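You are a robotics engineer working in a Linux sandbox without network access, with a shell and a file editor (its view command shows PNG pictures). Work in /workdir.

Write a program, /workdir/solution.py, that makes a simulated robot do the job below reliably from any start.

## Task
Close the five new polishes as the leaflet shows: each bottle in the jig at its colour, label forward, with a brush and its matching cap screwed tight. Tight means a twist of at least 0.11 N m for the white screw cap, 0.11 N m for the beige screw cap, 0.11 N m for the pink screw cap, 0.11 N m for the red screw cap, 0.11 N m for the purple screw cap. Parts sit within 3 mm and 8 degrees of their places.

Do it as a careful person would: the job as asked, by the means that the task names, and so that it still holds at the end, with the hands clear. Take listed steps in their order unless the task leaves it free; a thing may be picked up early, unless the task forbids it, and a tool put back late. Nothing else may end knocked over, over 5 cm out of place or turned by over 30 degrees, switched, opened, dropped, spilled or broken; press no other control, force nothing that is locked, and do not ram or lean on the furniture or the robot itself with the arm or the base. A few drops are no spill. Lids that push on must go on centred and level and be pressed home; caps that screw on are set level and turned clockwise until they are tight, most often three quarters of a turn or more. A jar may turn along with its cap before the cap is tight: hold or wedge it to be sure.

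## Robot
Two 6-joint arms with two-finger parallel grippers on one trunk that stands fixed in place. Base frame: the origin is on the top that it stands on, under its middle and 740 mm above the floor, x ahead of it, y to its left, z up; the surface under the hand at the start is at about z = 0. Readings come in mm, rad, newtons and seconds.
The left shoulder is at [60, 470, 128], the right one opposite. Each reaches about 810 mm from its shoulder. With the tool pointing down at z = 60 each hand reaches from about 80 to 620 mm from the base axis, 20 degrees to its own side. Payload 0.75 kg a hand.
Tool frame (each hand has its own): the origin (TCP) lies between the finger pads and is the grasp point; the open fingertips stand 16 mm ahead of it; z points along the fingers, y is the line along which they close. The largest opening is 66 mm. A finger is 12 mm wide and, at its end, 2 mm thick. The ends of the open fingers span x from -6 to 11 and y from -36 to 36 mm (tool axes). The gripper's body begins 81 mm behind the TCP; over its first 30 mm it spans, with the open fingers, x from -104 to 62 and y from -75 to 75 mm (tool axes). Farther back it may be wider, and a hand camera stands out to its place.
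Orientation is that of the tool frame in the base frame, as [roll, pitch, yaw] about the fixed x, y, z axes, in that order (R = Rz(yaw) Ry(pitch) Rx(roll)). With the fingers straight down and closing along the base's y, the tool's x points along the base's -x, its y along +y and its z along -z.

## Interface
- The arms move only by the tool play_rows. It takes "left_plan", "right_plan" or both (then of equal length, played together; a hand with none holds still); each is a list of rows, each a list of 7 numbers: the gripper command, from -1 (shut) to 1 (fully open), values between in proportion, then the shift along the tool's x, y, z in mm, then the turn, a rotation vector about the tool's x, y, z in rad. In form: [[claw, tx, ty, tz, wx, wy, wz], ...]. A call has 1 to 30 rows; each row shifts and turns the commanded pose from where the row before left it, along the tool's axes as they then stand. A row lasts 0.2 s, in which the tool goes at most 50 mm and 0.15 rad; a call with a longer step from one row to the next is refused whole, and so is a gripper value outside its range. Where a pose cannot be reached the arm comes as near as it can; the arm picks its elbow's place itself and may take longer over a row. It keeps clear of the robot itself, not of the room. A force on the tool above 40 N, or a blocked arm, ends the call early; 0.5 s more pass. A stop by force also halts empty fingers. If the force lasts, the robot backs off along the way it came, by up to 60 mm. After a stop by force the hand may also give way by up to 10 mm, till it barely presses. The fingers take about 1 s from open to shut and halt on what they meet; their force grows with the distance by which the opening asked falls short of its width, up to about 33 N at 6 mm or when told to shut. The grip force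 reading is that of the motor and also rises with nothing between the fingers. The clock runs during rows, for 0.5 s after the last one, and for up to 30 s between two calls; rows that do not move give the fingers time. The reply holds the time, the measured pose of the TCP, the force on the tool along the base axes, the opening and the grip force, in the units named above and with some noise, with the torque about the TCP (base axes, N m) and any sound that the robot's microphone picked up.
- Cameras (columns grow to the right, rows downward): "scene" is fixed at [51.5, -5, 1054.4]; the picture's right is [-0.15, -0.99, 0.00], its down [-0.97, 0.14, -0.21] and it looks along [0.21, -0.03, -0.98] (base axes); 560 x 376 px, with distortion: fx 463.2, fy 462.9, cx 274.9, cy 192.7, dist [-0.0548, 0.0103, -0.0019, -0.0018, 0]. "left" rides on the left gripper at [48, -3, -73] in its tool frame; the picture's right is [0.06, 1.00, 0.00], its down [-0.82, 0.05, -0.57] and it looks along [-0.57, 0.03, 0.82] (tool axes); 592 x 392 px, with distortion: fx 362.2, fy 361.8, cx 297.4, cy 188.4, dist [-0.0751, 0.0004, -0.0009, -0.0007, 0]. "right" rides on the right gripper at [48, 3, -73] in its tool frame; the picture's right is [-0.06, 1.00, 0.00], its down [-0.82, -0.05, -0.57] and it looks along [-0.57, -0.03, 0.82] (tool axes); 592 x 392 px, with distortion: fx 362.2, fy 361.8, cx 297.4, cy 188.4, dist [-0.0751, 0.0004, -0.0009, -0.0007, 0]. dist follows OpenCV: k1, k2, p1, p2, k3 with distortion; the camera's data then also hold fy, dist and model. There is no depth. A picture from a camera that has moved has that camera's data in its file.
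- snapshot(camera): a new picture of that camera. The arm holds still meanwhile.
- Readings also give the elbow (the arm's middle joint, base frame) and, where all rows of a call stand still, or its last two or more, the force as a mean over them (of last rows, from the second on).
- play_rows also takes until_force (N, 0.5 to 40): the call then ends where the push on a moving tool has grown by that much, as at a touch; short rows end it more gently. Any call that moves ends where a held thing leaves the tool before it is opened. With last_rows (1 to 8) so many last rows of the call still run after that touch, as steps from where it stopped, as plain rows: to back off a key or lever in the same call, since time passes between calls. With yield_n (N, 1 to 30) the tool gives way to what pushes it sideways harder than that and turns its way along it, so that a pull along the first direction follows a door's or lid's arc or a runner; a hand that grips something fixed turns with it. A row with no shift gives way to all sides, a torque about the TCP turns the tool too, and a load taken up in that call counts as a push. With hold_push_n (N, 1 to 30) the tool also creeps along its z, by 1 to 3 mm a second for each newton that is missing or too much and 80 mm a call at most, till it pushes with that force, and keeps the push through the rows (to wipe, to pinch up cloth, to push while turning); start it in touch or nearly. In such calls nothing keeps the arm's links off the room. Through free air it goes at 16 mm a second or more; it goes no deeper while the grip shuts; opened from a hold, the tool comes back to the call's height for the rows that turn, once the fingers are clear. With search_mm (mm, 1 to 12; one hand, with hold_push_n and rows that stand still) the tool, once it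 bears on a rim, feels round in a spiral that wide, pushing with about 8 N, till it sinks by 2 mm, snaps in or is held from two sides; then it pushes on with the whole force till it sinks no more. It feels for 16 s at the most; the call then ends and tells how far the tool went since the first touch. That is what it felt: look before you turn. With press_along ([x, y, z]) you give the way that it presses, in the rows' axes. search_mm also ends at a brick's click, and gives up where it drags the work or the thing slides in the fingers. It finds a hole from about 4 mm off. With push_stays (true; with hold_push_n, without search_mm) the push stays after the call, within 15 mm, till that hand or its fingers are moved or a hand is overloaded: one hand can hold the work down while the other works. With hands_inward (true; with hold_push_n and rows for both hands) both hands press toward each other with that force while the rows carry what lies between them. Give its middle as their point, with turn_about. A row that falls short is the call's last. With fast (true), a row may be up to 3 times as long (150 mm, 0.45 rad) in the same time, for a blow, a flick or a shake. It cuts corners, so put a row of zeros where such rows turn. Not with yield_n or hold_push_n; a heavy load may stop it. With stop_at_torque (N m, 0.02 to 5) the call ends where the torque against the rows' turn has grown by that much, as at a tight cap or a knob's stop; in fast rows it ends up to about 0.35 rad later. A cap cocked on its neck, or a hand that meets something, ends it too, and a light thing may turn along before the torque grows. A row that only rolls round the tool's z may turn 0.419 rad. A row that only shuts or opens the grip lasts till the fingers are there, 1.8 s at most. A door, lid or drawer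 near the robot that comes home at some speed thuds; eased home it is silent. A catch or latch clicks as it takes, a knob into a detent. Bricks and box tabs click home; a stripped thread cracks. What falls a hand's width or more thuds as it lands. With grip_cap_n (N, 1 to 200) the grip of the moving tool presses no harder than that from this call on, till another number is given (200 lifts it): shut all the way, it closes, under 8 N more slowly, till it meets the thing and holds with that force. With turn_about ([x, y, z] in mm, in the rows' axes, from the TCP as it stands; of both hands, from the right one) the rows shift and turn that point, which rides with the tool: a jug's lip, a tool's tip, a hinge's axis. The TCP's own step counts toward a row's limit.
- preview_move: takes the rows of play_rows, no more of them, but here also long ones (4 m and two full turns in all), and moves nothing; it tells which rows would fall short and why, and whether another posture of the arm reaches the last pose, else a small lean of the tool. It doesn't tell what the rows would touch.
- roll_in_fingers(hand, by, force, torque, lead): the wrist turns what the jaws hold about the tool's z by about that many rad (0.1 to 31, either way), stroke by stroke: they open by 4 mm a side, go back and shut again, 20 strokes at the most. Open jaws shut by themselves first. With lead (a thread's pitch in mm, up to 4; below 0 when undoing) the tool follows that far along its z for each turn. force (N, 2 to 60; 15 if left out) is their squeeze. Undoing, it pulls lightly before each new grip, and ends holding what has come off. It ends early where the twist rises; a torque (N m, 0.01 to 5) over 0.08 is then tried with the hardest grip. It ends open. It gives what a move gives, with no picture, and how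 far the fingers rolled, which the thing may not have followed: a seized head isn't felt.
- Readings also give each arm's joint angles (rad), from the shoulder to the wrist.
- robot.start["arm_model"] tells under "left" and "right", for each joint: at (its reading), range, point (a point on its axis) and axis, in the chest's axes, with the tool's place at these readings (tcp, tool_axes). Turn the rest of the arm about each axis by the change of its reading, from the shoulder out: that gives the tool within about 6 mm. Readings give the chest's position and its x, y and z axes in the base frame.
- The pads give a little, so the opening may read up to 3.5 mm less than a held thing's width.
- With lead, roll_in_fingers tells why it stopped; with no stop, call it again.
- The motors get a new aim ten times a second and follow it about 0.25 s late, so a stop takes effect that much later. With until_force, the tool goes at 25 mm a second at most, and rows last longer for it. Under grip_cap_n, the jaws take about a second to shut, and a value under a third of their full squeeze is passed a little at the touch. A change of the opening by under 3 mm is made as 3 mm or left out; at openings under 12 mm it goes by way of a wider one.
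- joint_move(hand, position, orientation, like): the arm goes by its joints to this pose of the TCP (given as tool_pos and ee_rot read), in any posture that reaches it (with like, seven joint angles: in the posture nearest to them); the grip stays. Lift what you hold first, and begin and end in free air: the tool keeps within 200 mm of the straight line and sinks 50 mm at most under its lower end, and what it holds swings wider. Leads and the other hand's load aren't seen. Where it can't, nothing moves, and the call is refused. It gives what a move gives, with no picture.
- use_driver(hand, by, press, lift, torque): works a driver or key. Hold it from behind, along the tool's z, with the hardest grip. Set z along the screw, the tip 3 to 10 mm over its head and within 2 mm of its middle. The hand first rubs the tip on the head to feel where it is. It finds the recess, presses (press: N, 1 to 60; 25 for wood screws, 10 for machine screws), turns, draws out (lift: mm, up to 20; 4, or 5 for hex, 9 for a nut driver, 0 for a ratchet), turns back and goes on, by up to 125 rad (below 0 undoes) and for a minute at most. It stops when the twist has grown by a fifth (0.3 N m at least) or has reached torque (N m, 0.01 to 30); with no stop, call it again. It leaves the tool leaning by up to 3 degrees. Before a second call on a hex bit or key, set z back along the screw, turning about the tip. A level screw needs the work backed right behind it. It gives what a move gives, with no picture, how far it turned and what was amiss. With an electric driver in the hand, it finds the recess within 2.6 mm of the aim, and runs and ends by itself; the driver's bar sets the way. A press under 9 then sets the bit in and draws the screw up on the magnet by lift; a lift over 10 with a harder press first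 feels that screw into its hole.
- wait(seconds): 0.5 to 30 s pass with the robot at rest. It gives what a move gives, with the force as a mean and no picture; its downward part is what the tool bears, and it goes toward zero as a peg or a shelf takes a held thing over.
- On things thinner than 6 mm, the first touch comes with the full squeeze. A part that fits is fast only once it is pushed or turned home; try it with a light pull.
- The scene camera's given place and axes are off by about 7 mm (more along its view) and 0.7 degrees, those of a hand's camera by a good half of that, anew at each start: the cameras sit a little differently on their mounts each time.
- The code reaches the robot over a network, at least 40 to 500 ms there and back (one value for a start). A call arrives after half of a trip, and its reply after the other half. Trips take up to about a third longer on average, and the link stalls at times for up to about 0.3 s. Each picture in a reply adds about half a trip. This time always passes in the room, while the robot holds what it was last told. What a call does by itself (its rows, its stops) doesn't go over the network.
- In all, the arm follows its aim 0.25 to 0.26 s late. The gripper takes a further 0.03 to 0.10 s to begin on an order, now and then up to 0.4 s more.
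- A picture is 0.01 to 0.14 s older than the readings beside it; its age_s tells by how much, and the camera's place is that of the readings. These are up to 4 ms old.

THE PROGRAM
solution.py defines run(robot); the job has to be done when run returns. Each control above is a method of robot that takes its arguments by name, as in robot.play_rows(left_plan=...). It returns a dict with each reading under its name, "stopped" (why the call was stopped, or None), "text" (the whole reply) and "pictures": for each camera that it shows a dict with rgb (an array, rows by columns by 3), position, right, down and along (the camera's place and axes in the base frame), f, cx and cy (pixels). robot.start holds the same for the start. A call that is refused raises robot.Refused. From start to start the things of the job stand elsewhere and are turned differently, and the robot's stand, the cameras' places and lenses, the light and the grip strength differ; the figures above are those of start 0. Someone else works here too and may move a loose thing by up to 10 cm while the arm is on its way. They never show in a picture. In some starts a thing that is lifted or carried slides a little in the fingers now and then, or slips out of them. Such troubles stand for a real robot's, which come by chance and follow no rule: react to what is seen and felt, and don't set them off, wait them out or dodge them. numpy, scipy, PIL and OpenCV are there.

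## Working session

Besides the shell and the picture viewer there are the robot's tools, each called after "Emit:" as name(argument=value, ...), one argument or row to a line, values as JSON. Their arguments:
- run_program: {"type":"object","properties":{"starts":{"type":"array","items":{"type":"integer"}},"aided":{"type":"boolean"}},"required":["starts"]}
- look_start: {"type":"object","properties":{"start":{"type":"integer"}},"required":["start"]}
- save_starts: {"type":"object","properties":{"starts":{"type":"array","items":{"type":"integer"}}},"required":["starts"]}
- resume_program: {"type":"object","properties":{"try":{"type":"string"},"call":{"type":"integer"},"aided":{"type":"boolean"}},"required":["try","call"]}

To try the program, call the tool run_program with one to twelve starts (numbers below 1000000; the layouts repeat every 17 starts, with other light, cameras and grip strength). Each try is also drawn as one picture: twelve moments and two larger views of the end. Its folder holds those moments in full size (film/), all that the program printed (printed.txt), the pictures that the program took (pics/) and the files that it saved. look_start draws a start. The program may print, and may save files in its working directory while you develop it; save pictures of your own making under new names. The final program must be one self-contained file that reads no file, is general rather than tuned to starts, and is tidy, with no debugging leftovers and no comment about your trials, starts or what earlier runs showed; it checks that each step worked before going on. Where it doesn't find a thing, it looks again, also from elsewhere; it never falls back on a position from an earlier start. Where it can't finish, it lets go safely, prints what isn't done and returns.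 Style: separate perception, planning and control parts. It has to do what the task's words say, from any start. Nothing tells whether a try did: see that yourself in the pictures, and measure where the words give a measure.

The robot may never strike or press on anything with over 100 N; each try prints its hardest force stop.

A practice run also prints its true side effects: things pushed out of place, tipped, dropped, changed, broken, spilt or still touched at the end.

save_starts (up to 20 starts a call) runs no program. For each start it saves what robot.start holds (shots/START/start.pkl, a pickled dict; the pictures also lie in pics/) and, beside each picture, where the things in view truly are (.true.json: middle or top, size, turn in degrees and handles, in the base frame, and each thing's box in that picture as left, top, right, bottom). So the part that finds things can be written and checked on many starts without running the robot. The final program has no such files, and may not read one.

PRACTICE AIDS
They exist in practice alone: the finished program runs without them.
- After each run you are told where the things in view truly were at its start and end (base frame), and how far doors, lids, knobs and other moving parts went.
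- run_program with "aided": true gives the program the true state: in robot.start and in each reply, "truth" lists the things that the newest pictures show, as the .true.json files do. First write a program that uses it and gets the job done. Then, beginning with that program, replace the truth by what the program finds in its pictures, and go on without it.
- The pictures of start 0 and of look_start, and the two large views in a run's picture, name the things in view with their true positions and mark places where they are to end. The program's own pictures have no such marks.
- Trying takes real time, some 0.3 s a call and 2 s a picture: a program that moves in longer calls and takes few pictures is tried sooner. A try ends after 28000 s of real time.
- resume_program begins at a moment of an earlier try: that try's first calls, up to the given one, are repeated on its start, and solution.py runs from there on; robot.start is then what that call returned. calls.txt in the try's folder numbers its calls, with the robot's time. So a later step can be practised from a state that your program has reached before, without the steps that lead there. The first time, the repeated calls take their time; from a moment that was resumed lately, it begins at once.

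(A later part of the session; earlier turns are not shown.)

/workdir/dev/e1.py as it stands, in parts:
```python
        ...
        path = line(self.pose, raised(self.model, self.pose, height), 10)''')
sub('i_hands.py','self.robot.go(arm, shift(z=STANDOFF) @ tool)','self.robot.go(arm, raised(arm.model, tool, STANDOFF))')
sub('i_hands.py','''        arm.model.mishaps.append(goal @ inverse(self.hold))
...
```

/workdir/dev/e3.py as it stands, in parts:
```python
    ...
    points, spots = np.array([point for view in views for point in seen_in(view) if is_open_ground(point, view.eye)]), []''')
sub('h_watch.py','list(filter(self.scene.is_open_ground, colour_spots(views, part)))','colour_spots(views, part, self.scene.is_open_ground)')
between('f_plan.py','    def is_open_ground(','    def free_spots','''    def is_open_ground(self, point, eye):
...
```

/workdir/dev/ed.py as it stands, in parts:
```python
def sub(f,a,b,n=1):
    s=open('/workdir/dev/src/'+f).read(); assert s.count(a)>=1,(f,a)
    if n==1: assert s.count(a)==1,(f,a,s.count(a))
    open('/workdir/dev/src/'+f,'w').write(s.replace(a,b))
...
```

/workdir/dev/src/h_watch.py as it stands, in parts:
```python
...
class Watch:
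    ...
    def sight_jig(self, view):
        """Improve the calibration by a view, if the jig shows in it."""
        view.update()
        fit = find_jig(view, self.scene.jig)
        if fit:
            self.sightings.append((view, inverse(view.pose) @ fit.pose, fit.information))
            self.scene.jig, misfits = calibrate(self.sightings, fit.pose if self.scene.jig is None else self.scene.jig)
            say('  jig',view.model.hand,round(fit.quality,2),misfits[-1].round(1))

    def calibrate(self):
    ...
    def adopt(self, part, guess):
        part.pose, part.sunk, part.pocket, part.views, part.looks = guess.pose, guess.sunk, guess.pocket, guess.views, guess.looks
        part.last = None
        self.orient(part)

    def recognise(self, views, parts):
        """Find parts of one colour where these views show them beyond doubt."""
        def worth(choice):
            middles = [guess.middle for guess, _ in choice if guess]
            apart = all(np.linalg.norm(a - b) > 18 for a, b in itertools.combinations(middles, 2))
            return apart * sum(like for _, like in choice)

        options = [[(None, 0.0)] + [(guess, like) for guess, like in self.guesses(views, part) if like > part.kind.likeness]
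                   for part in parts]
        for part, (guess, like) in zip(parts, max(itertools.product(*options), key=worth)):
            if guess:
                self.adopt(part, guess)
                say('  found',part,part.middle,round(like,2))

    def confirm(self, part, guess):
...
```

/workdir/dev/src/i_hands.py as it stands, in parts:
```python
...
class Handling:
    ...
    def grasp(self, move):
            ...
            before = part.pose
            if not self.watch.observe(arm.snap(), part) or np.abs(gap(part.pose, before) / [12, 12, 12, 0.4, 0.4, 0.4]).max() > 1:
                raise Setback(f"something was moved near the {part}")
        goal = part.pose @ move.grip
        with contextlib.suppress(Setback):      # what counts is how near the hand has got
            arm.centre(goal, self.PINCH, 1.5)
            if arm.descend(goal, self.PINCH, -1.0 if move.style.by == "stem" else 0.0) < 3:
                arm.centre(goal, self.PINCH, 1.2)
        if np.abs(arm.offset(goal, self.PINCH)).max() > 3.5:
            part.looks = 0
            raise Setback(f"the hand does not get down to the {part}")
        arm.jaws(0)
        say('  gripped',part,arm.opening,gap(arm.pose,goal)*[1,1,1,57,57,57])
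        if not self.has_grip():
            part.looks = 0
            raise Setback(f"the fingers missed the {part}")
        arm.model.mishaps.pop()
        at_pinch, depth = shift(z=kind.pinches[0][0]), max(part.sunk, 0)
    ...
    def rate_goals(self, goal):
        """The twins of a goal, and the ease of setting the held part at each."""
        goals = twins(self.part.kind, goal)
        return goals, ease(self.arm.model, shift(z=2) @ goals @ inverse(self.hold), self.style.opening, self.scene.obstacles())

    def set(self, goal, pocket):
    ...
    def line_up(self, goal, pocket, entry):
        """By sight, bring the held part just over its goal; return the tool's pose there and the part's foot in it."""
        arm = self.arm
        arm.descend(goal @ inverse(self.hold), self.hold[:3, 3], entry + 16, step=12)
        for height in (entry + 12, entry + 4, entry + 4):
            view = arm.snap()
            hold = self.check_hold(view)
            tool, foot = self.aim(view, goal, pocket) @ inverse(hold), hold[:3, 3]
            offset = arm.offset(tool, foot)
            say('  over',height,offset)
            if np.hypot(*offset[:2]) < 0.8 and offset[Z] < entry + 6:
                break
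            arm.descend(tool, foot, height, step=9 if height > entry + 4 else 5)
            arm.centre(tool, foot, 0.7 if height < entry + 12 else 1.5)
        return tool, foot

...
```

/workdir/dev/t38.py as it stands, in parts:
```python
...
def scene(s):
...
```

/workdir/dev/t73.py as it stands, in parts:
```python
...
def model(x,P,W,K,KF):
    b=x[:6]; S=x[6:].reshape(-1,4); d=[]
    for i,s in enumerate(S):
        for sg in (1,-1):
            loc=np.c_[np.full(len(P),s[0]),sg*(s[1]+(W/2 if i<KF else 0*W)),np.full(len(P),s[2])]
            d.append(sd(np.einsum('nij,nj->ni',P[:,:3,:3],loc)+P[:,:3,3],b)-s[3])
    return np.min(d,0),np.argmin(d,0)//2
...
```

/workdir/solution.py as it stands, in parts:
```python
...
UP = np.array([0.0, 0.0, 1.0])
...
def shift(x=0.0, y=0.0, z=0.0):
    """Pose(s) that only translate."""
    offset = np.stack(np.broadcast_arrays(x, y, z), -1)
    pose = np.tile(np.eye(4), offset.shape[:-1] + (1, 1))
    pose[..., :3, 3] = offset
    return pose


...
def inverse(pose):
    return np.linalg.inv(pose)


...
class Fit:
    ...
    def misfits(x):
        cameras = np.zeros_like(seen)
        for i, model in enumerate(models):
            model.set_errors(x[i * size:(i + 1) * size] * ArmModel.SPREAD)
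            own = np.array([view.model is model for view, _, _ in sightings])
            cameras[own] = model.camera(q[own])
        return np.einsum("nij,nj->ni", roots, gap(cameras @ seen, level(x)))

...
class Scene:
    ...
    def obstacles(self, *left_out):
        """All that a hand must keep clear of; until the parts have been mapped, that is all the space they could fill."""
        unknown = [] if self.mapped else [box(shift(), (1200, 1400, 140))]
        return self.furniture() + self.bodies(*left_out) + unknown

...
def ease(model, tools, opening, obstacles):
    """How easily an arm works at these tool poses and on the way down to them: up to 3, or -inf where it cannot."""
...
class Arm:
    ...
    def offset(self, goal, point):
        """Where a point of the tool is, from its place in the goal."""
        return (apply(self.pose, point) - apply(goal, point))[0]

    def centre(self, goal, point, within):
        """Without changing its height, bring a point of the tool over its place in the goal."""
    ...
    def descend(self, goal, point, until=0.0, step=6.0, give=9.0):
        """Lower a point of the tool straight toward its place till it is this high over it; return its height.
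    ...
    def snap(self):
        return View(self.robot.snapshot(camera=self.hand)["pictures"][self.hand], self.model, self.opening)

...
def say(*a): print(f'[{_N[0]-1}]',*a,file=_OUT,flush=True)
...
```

```bash
cd /workdir/dev; grep -E "SETBACK|CONFIRM|MOVE|DROP|!!" ../runs/029_start100039/out.txt | cut -c1-150 | head -50; grep "does not get down" -B8 ../runs/029_start100039/out.txt | cut -c1-200
```

```text
[81] MOVE purple bottle 4 right  -30.0 30.0 30.0 True 2.5 [268.59 154.97  34.28]
[94] SETBACK the hand does not get down to the purple bottle
[101] MOVE purple bottle 4 right  30.0 30.0 30.0 True 2.4 [268.46 155.13  34.07]
[118] DROP 6/13 purple bottle [318.32  30.26 128.45]
[119] SETBACK in carry test drop
[121] SETBACK the purple bottle did not get to its place
[131]   CONFIRM purple bottle [314.92 115.9   20.49] 108.0 False 0.64
[131] SETBACK no hand can bring the purple bottle to its place
[136] SETBACK no hand can bring the purple bottle to its place
[139] MOVE red bottle 3 left  20.0 20.0 20.0 True 2.8 [320.47 234.26  34.57]
[155]    !! stopped in row 5 (left hand): the held thing left the tool; the commanded p []
[155] SETBACK in carry the left arm was stopped: stopped in row 5 (left hand): the held thing left the tool; the commanded pose is now the measured on
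[157] SETBACK the red bottle did not get to its place
[165]   CONFIRM red bottle [347.23 221.97  34.7 ] 1.0 False 0.75
[165] MOVE red bottle 3 left  -20.0 20.0 20.0 True 2.8 [347.23 221.97  34.7 ]
[214] MOVE pink bottle 2 left  -10.0 10.0 10.0 True 2.9 [268.14 278.78  35.07]
[249] MOVE beige bottle 1 left  -0.0 0.0 1.0 True 3.0 [317.59 155.23  34.3 ]
[265]    !! stopped in row 8 (left hand): the held thing left the tool; the commanded p []
[265] SETBACK in carry the left arm was stopped: stopped in row 8 (left hand): the held thing left the tool; the commanded pose is now the measured on
[268] SETBACK the beige bottle did not get to its place
[276]   CONFIRM beige bottle [307.94  64.16  50.43] 1.0 False 0.69
[276] MOVE beige bottle 1 left  -0.0 0.0 0.0 True 3.0 [307.94  64.16  50.43]
[293] DROP 1/2 beige bottle [303.62  35.69  91.29]
[294] SETBACK in carry test drop
[297] SETBACK the beige bottle did not get to its place
[305]   CONFIRM beige bottle [299.62  57.24  44.33] 1.0 True 0.38
[313]   CONFIRM beige bottle [306.71  70.39  50.55] 1.0 False 0.73
[313] MOVE beige bottle 1 left  -0.0 0.0 0.0 True 3.0 [306.71  70.39  50.55]
[316] SETBACK something was moved near the beige bottle
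[325]   CONFIRM purple bottle [312.43 115.19  23.42] 111.0 False 0.69
[325] MOVE beige bottle 1 left  -0.0 0.0 0.0 True 2.9 [306.8   70.44  50.47]
[365] MOVE white bottle 0 left  -0.0 0.0 1.0 True 3.0 [268.68 217.02  34.5 ]
[381] DROP 9/9 white bottle [296.56  55.18  94.8 ]
[382] SETBACK in carry test drop
[385] SETBACK the white bottle did not get to its place
[394]   CONFIRM white bottle [317.48  46.22  38.43] 90.0 False 0.68
[394] MOVE white bottle 0 right  50.0 50.0 40.0 True 1.8 [317.48  46.22  38.43]
[426]    !! stopped in row 2 (right hand): it sank and bears again, or is held from two []
[435] MOVE purple bottle 4 left ENDS 0.0 90.0 24.0 False 2.1 [312.19 115.07  22.64]
[446] SETBACK the hand does not get down to the purple bottle
[453] MOVE purple bottle 4 left ENDS -0.0 90.0 19.0 False 2.0 [310.49 114.96  21.43]
[493] MOVE purple bottle 4 right  40.0 40.0 50.0 True 2.5 [170.13  -2.59  13.74]
[535] MOVE brush 0 right  -10.0 10.0 10.0 True 2.5 [ 348.57 -276.42   57.84]
[580] MOVE brush 1 right  -0.0 0.0 0.0 True 2.8 [ 348.69 -313.76   57.81]
[629] MOVE brush 2 right  -0.0 0.0 0.0 True 2.8 [ 346.24 -239.82   58.01]
[679] MOVE brush 3 right  -0.0 0.0 0.0 True 2.7 [ 349.26 -388.17   57.77]
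[695] DROP 10/12 brush [ 321.83 -135.98  140.31]
[696] SETBACK in carry test drop
[698] SETBACK the brush did not get to its place
[706]   CONFIRM brush [ 357.84 -179.82    4.43] 84.0 False 0.88
[85]   evidence pink bottle [0 0 0 0] False
[85]   follow purple bottle 2 False 0.0 [-0.04 -0.07 -0.19] [-0.46 -0.45 -0.17  0.05  0.02 -0.82] 0.75
[86]    descend 24 2.4/15.2(-8.8,-1N) [ 0.4 -0.1  0.2]
[87]   follow white bottle 2 False 0.0 [-0.23  0.06  0.26] [-0.27  1.15  0.19  0.03  0.04  0.92] 0.7
[87]   follow purple bottle 3 False 0.0 [-0.23  0.09  0.06] [-0.56 -0.12 -0.19 -0.06  0.    1.6 ] 0.79
[88]    centre 2.6/0.0 0.3/-1.1
[93]    descend 0.0 1.5/7.7(-1.6,-1N) 0.2/6.9(+3.1,-0N) 2.0/1.8(+1.4,0N) 1.5/1.2(+1.4,0N) 1.3/-3.6(-1.4,1N) [ 0.8 -0.5 -0.1]
[94]    centre 1.3/0.0 0.4/-0.2
[94] SETBACK the hand does not get down to the purple bottle
--
[427]    descend 0.0 0.4/0.7(+1.8,1N) [-0.3 -0.1  0.1]
[431]   SEAT white bottle [0.19 0.31 0.84] 0.9
[435]   LABEL white bottle [1.6 0.  0.  0. ] 2.2 1.03
[435] MOVE purple bottle 4 left ENDS 0.0 90.0 24.0 False 2.1 [312.19 115.07  22.64]
[438]   follow purple bottle 5 False 111.0 [ 0.03 -0.03  0.04] [-0.04  0.55  1.85  0.08  0.03 -6.49] 0.72
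[441]    descend 24 0.9/36.4(+0.5,-0N) 0.6/28.9(-1.3,0N) 0.9/24.4(+0.4,0N) [-0.2 -0.3  0.4]
[442]   follow purple bottle 6 False 111.0 [ 0.03 -0.07  0.04] [-0.48  0.81 -0.15  0.03  0.02 -5.34] 0.76
[446]    descend 0.0 1.7/20.7(+1.3,1N) 0.7/16.5(+0.9,2N) 0.4/12.5(+1.5,7N) 0.7/12.6(+4.2,14N) [ 0.3 -0.4 -0.7]
[446] SETBACK the hand does not get down to the purple bottle
```

```bash
cd /workdir/dev; cat > e8.py <<'E'
from ed import *
sub('i_hands.py','''        return goals, ease(self.arm.model, shift(z=2) @ goals @ inverse(self.hold), self.style.opening, self.scene.obstacles())
''','''        tools = shift(z=[2, 4.5])[:, None] @ goals @ inverse(self.hold)
        down, nearly = ease(self.arm.model, tools, self.style.opening, self.scene.obstacles())
        return goals, np.maximum(down, nearly - 1.5)
''')
sub('i_hands.py','''        for height in (entry + 12, entry + 4, entry + 4):
            view = arm.snap()
''','''        for look, height in enumerate(entry + np.array([12, 4, 4, 4, 4])):
            view = arm.snap()
''')
sub('i_hands.py','''            arm.descend(tool, foot, height, step=9 if height > entry + 4 else 5)
            arm.centre(tool, foot, 0.7 if height < entry + 12 else 1.5)
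''','''            arm.descend(tool, foot, height, step=5 if look else 9)
            arm.centre(tool, foot, 0.7 if look else 1.5)
            if look >= 2 and np.hypot(*offset[:2]) < 3:
                break
''')
sub('i_hands.py','''        if np.abs(arm.offset(goal, self.PINCH)).max() > 3.5:
''','''        if np.any(np.abs(arm.offset(goal, self.PINCH) + 0.75 * UP) > [3.5, 3.5, 4.25]):
''')
sub('h_watch.py','''            self.scene.jig, misfits = calibrate(self.sightings, fit.pose if self.scene.jig is None else self.scene.jig)
            say('  jig',view.model.hand,round(fit.quality,2),misfits[-1].round(1))
''','''            self.scene.jig, _ = calibrate(self.sightings, fit.pose if self.scene.jig is None else self.scene.jig)
            say('  jig',view.model.hand,round(fit.quality,2),_[-1].round(1))
''')
sub('h_watch.py','''        for part, (guess, like) in zip(parts, max(itertools.product(*options), key=worth)):
            if guess:
                self.adopt(part, guess)
                say('  found',part,part.middle,round(like,2))
''','''        for part, (guess, _) in zip(parts, max(itertools.product(*options), key=worth)):
            if guess:
                self.adopt(part, guess)
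                say('  found',part,part.middle,round(_,2))
''')
E
python e8.py; cat > final.py <<'E'
import glob,re,sys,ast
src=''.join(open(f).read() for f in sorted(glob.glob('/workdir/dev/src/[a-z]_*.py')))
out=''.join(l for l in src.splitlines(True) if not l.strip().startswith('say(') and not l.rstrip().endswith('#D'))
tree=ast.parse(out); assert 'say(' not in out
path=sys.argv[1] if len(sys.argv)>1 else '/workdir/solution.py'
open(path,'w').write(out); print(len(out.splitlines()),'lines; longest',max(map(len,out.splitlines())))
words=re.findall(r'\w+',out)
from collections import Counter
C=Counter(words)
for n in ast.walk(tree):
    if isinstance(n,(ast.FunctionDef,ast.ClassDef)) and C[n.name]<2 and not n.name.startswith('__'): print('unused def',n.name)
    if isinstance(n,ast.Name) and isinstance(n.ctx,ast.Store) and C[n.id]<2: print('unused name',n.id,n.lineno)
    if isinstance(n,ast.Attribute) and isinstance(n.ctx,ast.Store) and C[n.attr]<2: print('unused attr',n.attr,n.lineno)
    if isinstance(n,ast.alias) and C[n.asname or n.name]<2: print('unused import',n.name)
    if isinstance(n,ast.FunctionDef):
        loads={m.id for m in ast.walk(n) if isinstance(m,ast.Name) and isinstance(m.ctx,ast.Load)}
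        for v in {m.id for m in ast.walk(n) if isinstance(m,ast.Name) and isinstance(m.ctx,ast.Store)}|{a.arg for a in n.args.args}:
            if v not in loads and v not in('_','self'): print('unused local',n.name,v)
print([ (i+1,len(l)) for i,l in enumerate(out.splitlines()) if len(l)>125])
E
python final.py /tmp/final.py; sed -n 122,200p src/c_vision.py
```

```text
2184 lines; longest 138
[(237, 126), (431, 126), (575, 126), (709, 127), (749, 135), (803, 126), (810, 128), (819, 129), (972, 126), (1081, 130), (1090, 130), (1158, 126), (1160, 126), (1161, 126), (1183, 128), (1296, 129), (1426, 126), (1664, 130), (1760, 138), (1802, 132), (1807, 130), (1922, 130)]
        lines = (pixels[:, None] + steps[:, None] * across[:, None]).astype(np.float32)
        strips = [lines + (side * along[:, None]).astype(np.float32) for side in (-1.5, 0, 1.5)]
        profile = sum(self.sample(self.lab, strip).astype(np.float32) for strip in strips)
        clear = sum(self.sample(self.free, strip, cv2.INTER_NEAREST) for strip in strips) == 3
        slope = np.sqrt((profile[:, 2:] - profile[:, :-2]) ** 2 @ np.float32([1, 1.7, 1.7])) * self.LAB_UNIT / 3
        before, peak, after = slope[:, :-2], slope[:, 1:-1], slope[:, 2:]
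        offsets = steps[2:-2] + 0.25 * (before - after) / np.minimum(before - 2 * peak + after, -1e-6)
        shown = clear[:, len(steps) // 2]
        is_edge = (peak > before) & (peak >= after) & clear[:, :-4] & clear[:, 4:] & shown[:, None]
        weights = is_edge * (peak ** 2 / (peak ** 2 + 2.5 ** 2)) ** 2 * np.exp(-0.5 * np.minimum((offsets / spread) ** 2, 50))
        total = weights.sum(1)
        return pixels, across, (weights * offsets).sum(1) / (total + 1e-9), total / (total + 0.15), shown

    @functools.lru_cache(maxsize=8)
    def edge_map(self, tolerance):
        """For each edge direction and pixel, how surely (in per cent) such an edge lies near, less the clutter."""
        gx, gy = (cv2.Sobel(self.lab, cv2.CV_32F, *order, scale=self.LAB_UNIT / 8) for order in ((1, 0), (0, 1)))
        tensor = ((gx + 1j * gy) ** 2).sum(2)
        strength = np.abs(tensor) / (np.abs(tensor) + 2.5 ** 2) * cv2.erode(self.free, np.ones((3, 3)))
        angle, maps = np.angle(-tensor), []
        for k in range(self.DIRECTIONS):
            agree = np.maximum(np.cos(angle - 2 * np.pi * k / self.DIRECTIONS), 0) ** 2
            wide = cv2.dilate(cv2.blur(strength * agree, (2, 2)), np.ones((tolerance | 1,) * 2))
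            maps.append(cv2.GaussianBlur(wide, (0, 0), tolerance / 3))
        clutter = 0.7 * cv2.GaussianBlur(np.mean(maps, 0), (0, 0), 2 + tolerance)
        return np.array([np.round(100 * (one - clutter)).astype(np.int8) for one in maps])


def edge_scores(views, outline, poses, tolerance, unseen=0.15):
    """How well each pose puts the outline on edges of the pictures: quick and coarse, for searching."""
    total, count = np.zeros(len(poses)), np.zeros(len(poses))
    for view in views:
        index, sample = np.nonzero(facing(outline, apply(inverse(poses), view.eye)[:, 0]))
        points = apply(poses, outline[:, POINT])[index, sample]
        pixels = view.project(points)
        along = view.project(apply(poses, outline[:, POINT] + outline[:, TANGENT])[index, sample]) - pixels
        direction = np.round(bearing(along) / np.pi * View.DIRECTIONS).astype(int) % View.DIRECTIONS
        u, v = np.round(pixels).astype(int).T
        inside = (u >= 0) & (v >= 0) & (u < view.free.shape[1]) & (v < view.free.shape[0])
        u, v = u * inside, v * inside
        shown = inside & (view.free[v, u] > 0)
        total += np.bincount(index, shown * view.edge_map(tolerance)[direction, v, u] / 100, len(poses))
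        count += np.bincount(index, shown, len(poses))
    return total / (count + unseen * len(outline))


def trust(spread, axes=np.eye(3)):
    """Information matrix of a guess, from its spreads along and (in degrees) about the given axes."""
    both = np.kron(np.eye(2), axes)
    return both @ np.diag(1 / np.r_[spread[:3], np.radians(spread[3:])] ** 2) @ both.T


@dataclass
class Fit:
    pose: np.ndarray
    information: np.ndarray     # what the pictures alone tell about the pose
    quality: float              # the share of the visible outline that lies on edges
    shown: float                # the share of the outline that is in view


def fit_outline(views, outline, guess, prior, spreads=(5, 3, 2, 1.3, 1)):
    """Move a guessed pose until the outline lies on the pictures' edges, looking ever more narrowly (in pixels)."""
    pose = guess
    for spread in np.repeat(spreads, 3):
        information, pull, weights, facing_count = np.zeros((6, 6)), np.zeros(6), [np.zeros(0)], 1e-9
        for view in views:
            samples = outline[facing(outline, apply(inverse(pose), view.eye)[0])]
            if len(samples):
                points = apply(pose, samples[:, POINT])
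                pixels, across, way, weight, shown = view.nearest_edges(points, samples[:, TANGENT] @ pose[:3, :3].T, spread)
                slide = np.stack([((view.project(points + 0.05 * e) - pixels) * across).sum(1) / 0.05 for e in np.eye(3)], 1)
                effect = np.c_[slide, np.cross(points - pose[:3, 3], slide)] / (2 * spread)
                information += (effect.T * weight) @ effect
                pull += (effect.T * weight) @ way / (2 * spread)
                weights.append(weight[shown])
                facing_count += len(samples)
        pose = nudge(pose, np.linalg.solve(information + prior, pull - prior @ gap(pose, guess)))
    weights = np.concatenate(weights)
    return Fit(pose, information, weights.sum() / (len(weights) + 1e-9), len(weights) / facing_count)
```

```bash
cd /workdir/dev; for f in src/*.py; do awk -v f=$(basename $f) 'length($0)>120 && $1!~/^say\(/ && $0!~/#D$/ {print f":"NR":"$0}' $f; done
```

```text
a_geometry.py:62:    return make_pose(Rotation.from_rotvec(step[..., 3:]).as_matrix() @ pose[..., :3, :3], pose[..., :3, 3] + step[..., :3])
a_geometry.py:117:    reach = np.linalg.norm(UPPER_ARM) * np.sin(q[1] + np.arctan2(UPPER_ARM[X], UPPER_ARM[Z])) + FOREARM * np.sin(q[1] + q[2])
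b_shapes.py:69:RACK_SIZE, BOARD_SIZE, BOARD_MIDDLE = np.array([183.0, 25.4, 53.0]), np.array([200.0, 170.0, 8.0]), np.array([0, 43.0, 0])
b_shapes.py:86:LABEL_PRINT = ((1, 10.4, 8.5, 0), (-0.8, 7.5, 1.8, 0), (-0.2, 8, 1.1, 5.7), (-0.2, 4, 1.1, -5.5))  # shade, half sizes, y
b_shapes.py:88:BRUSH = np.vstack([BRUSH_HEAD, solid([circle(r, z, 12) for r, z in ((1, 0), (1.7, 3), (1.7, 12.5), (1.7, 34.5), (3.7, 39.5))],
b_shapes.py:141:BRUSHES = Kind("brush", BRUSH, core(0.5, (3, 6.5, 10)), likeness=0.7, square=False, sections=((2, 0, 40.5), (5.7, 40.5, 51)),
b_shapes.py:149:BRISTLES_ON_STEM = np.array([1.5, 3, 4.5, 8, 9.5, 11, 14, 15.5, 17, 18.5])[:, None] * UP, np.repeat([BLACK, PALE], [6, 4])
c_vision.py:42:        self.free = 1 - cv2.dilate(dark & cv2.dilate(covered, np.ones((17, 17))) | cv2.erode(covered, np.ones((21, 21))),
c_vision.py:95:        flat = cv2.undistortPoints(np.reshape(pixels, (-1, 1, 2)).astype(float), matrix, np.array(picture["dist"], float))
c_vision.py:131:        weights = is_edge * (peak ** 2 / (peak ** 2 + 2.5 ** 2)) ** 2 * np.exp(-0.5 * np.minimum((offsets / spread) ** 2, 50))
c_vision.py:191:                pixels, across, way, weight, shown = view.nearest_edges(points, samples[:, TANGENT] @ pose[:3, :3].T, spread)
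c_vision.py:192:                slide = np.stack([((view.project(points + 0.05 * e) - pixels) * across).sum(1) / 0.05 for e in np.eye(3)], 1)
d_things.py:42:    scores = edge_scores([view], JIG[::2], np.array(guesses), 7) + colour_scores([view], dots, np.array(guesses), colours)
d_things.py:51:    """Set the arms' errors so that all sightings (view, jig in the camera's frame, information) agree; return the jig."""
d_things.py:75:    start = np.r_[np.concatenate([model.errors / ArmModel.SPREAD for model in models]), jig[:2, 3], 100 * bearing(jig[:3, X])]
d_things.py:86:    for reach, angle, count in ((np.array([180, 300]), 0.7, 15), (np.array([30, 45]), 0.1, 9), (np.array([9, 12]), 0.03, 7)):
d_things.py:208:    """A part's pose near the given one, and its likeness; slide, rise and tilt (degrees) tell how far off that may be."""
d_things.py:209:    prior = trust([slide, slide, rise, tilt, tilt, 8]) + (0 if part.kind.square else trust([np.inf] * 5 + [0.2], pose[:3, :3]))
d_things.py:249:    """The best few poses, with their likeness, of a part that rests on one of the levels near where the first view shows the point."""
d_things.py:284:        return bristle_spots(view, part) if part.kind is BRUSHES else blobs(view, view.mask(part.colour), 20.0, 170, 2600)
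d_things.py:286:    points, spots = np.array([point for view in views for point in seen_in(view) if is_open_ground(point, view.eye)]), []
d_things.py:303:        poses = rest_poses(BRUSHES, rest, BOARD_TOP / 2, view.eye, points, np.arange(0, 6.28 if rest[0] else 0.1, np.pi / 18))
d_things.py:310:    """The pose in the tool frame of a part that was held like this, and whether it fits better by the margin as having slid."""
d_things.py:313:        return fit.quality + 0.4 * (part.kind is BRUSHES and colour_scores([view], points, fit.pose[None], colours, 0.8)[0])
d_things.py:319:    slid = view.tool @ shift(x + pinch[X, 3], pinch[Y, 3], z + pinch[Z, 3]) @ turn(Y, pitch) @ make_pose(hold[:3, :3], [0, 0, 0])
d_things.py:351:    label = sum(shade * ((np.abs(x) < half_x) & (np.abs(y - row) < half_y)) for shade, half_x, half_y, row in LABEL_PRINT)
d_things.py:358:    return 2 + 4.5 * match + 3.6 * np.log(lines + 0.003) - 4.3 * np.log(tint + 0.1) - 4.5 * np.log(sharpness(view.eye, face))
e_space.py:81:    """Tool poses this much higher on the way by which a hand comes and goes: plumb or, beside its base, along the fingers."""
f_plan.py:32:        return self.jig @ shift(*POCKETS[pocket, :2], kind.seat - min(THREAD_PITCH * turned / (2 * np.pi), THREAD_LENGTH))
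f_plan.py:65:        things = ROBOT + [self.stand(), box(shift(690, right_end - 200), (1000, 400, 2000)), box(shift(y=805), (2000, 400, 2000))]
f_plan.py:74:        return [box(part.pose, (2 * half, 2 * half, top - foot), (0, 0, (foot + top) / 2), min(half, 4.5 if half == 14 else half))
f_plan.py:79:        """All that a hand must keep clear of; until the parts have been mapped, that is all the space they could fill."""
f_plan.py:92:        """Whether a part could lie there: on the table, not in the robot, and not behind the leaflet as the eye sees it."""
f_plan.py:94:        return (-60 < point[X] < 600 and abs(point[Y]) < 620 and not (behind > -8 and abs(along) < SHEET_SIZE[X] / 2 + 15)
f_plan.py:142:        side, lean, choice = grid(np.arange(4 if kind.square else 1) * np.pi / 2, np.radians(kind.leans), range(len(pinches)))
f_plan.py:144:        dislike += 0.2 + 0.06 * choice ** 2 if self.by == "stem" else 0.35 * np.where(choice < len(kind.pinches), choice, 0.5)
f_plan.py:145:        dislike += np.clip(-lean, 0, 0.4) * (1 if kind is BRUSHES else 0.1)     # the camera then sees little of the lower end
f_plan.py:167:    above = np.min([clearance(model, raised(model, flat[able], height), body, obstacles, 8) for height in (8, 22, STANDOFF)], 0)
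f_plan.py:204:        too_low = max([level + 0.3 - lowest for level in scene.levels(part.kind, part.middle) if level < lowest + 2.5] + [0])
f_plan.py:228:                moves.append(Move(model, self.part, self.style, twin @ self.grips[best], twin, goal, pocket, worth[best]))
f_plan.py:280:            yield shift(*spot[:2], height) @ turn(Z, yaw) @ turn(Y, np.radians(tilt)) @ turn(Z, roll) @ inverse(part.kind.middle)
g_arm.py:71:        parts = np.ceil(np.maximum(np.linalg.norm(steps[:, :3], axis=1) / 49, np.linalg.norm(steps[:, 3:], axis=1) / 0.148))
g_arm.py:114:            onward = lsq_linear(effect, effect @ (exact - q), (np.where(heavy > 0, 0, -1), np.where(heavy < 0, 0, 1)), "bvls")
h_watch.py:179:        part.pose, part.sunk, part.pocket, part.views, part.looks = guess.pose, guess.sunk, guess.pocket, guess.views, guess.looks
h_watch.py:190:        options = [[(None, 0.0)] + [(guess, like) for guess, like in self.guesses(views, part) if like > part.kind.likeness]
h_watch.py:282:            if like > part.kind.plausible and np.linalg.norm(np.diff(apply(np.array([alone, pose]), part.mid_height * UP), axis=0)) < 2.5:
h_watch.py:294:        if fit.quality > 0.5 and fit.shown > 0.3 and np.abs(apply(fit.pose, HOLES) - apply(scene.rack, HOLES)).max() > 1.5:
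h_watch.py:325:            tools = viewpoints(arm.model, middle, np.arange(0, 6.28, np.pi / 8), np.radians([-25, -10, 5, 20, 30]), [165, 190, 220])
h_watch.py:330:                     + 2.0 * unhidden(eye, middle + circle(7, 0, 4), blinds) - np.linalg.norm(eye - middle) / 150 for eye in eyes]
i_hands.py:68:            if not self.watch.observe(arm.snap(), part) or np.abs(gap(part.pose, before) / [12, 12, 12, 0.4, 0.4, 0.4]).max() > 1:
j_job.py:68:        undone = {BOTTLES: "its bottle is not in the jig", BRUSHES: "it has no brush", CAPS: "its cap is not screwed tight"}
```

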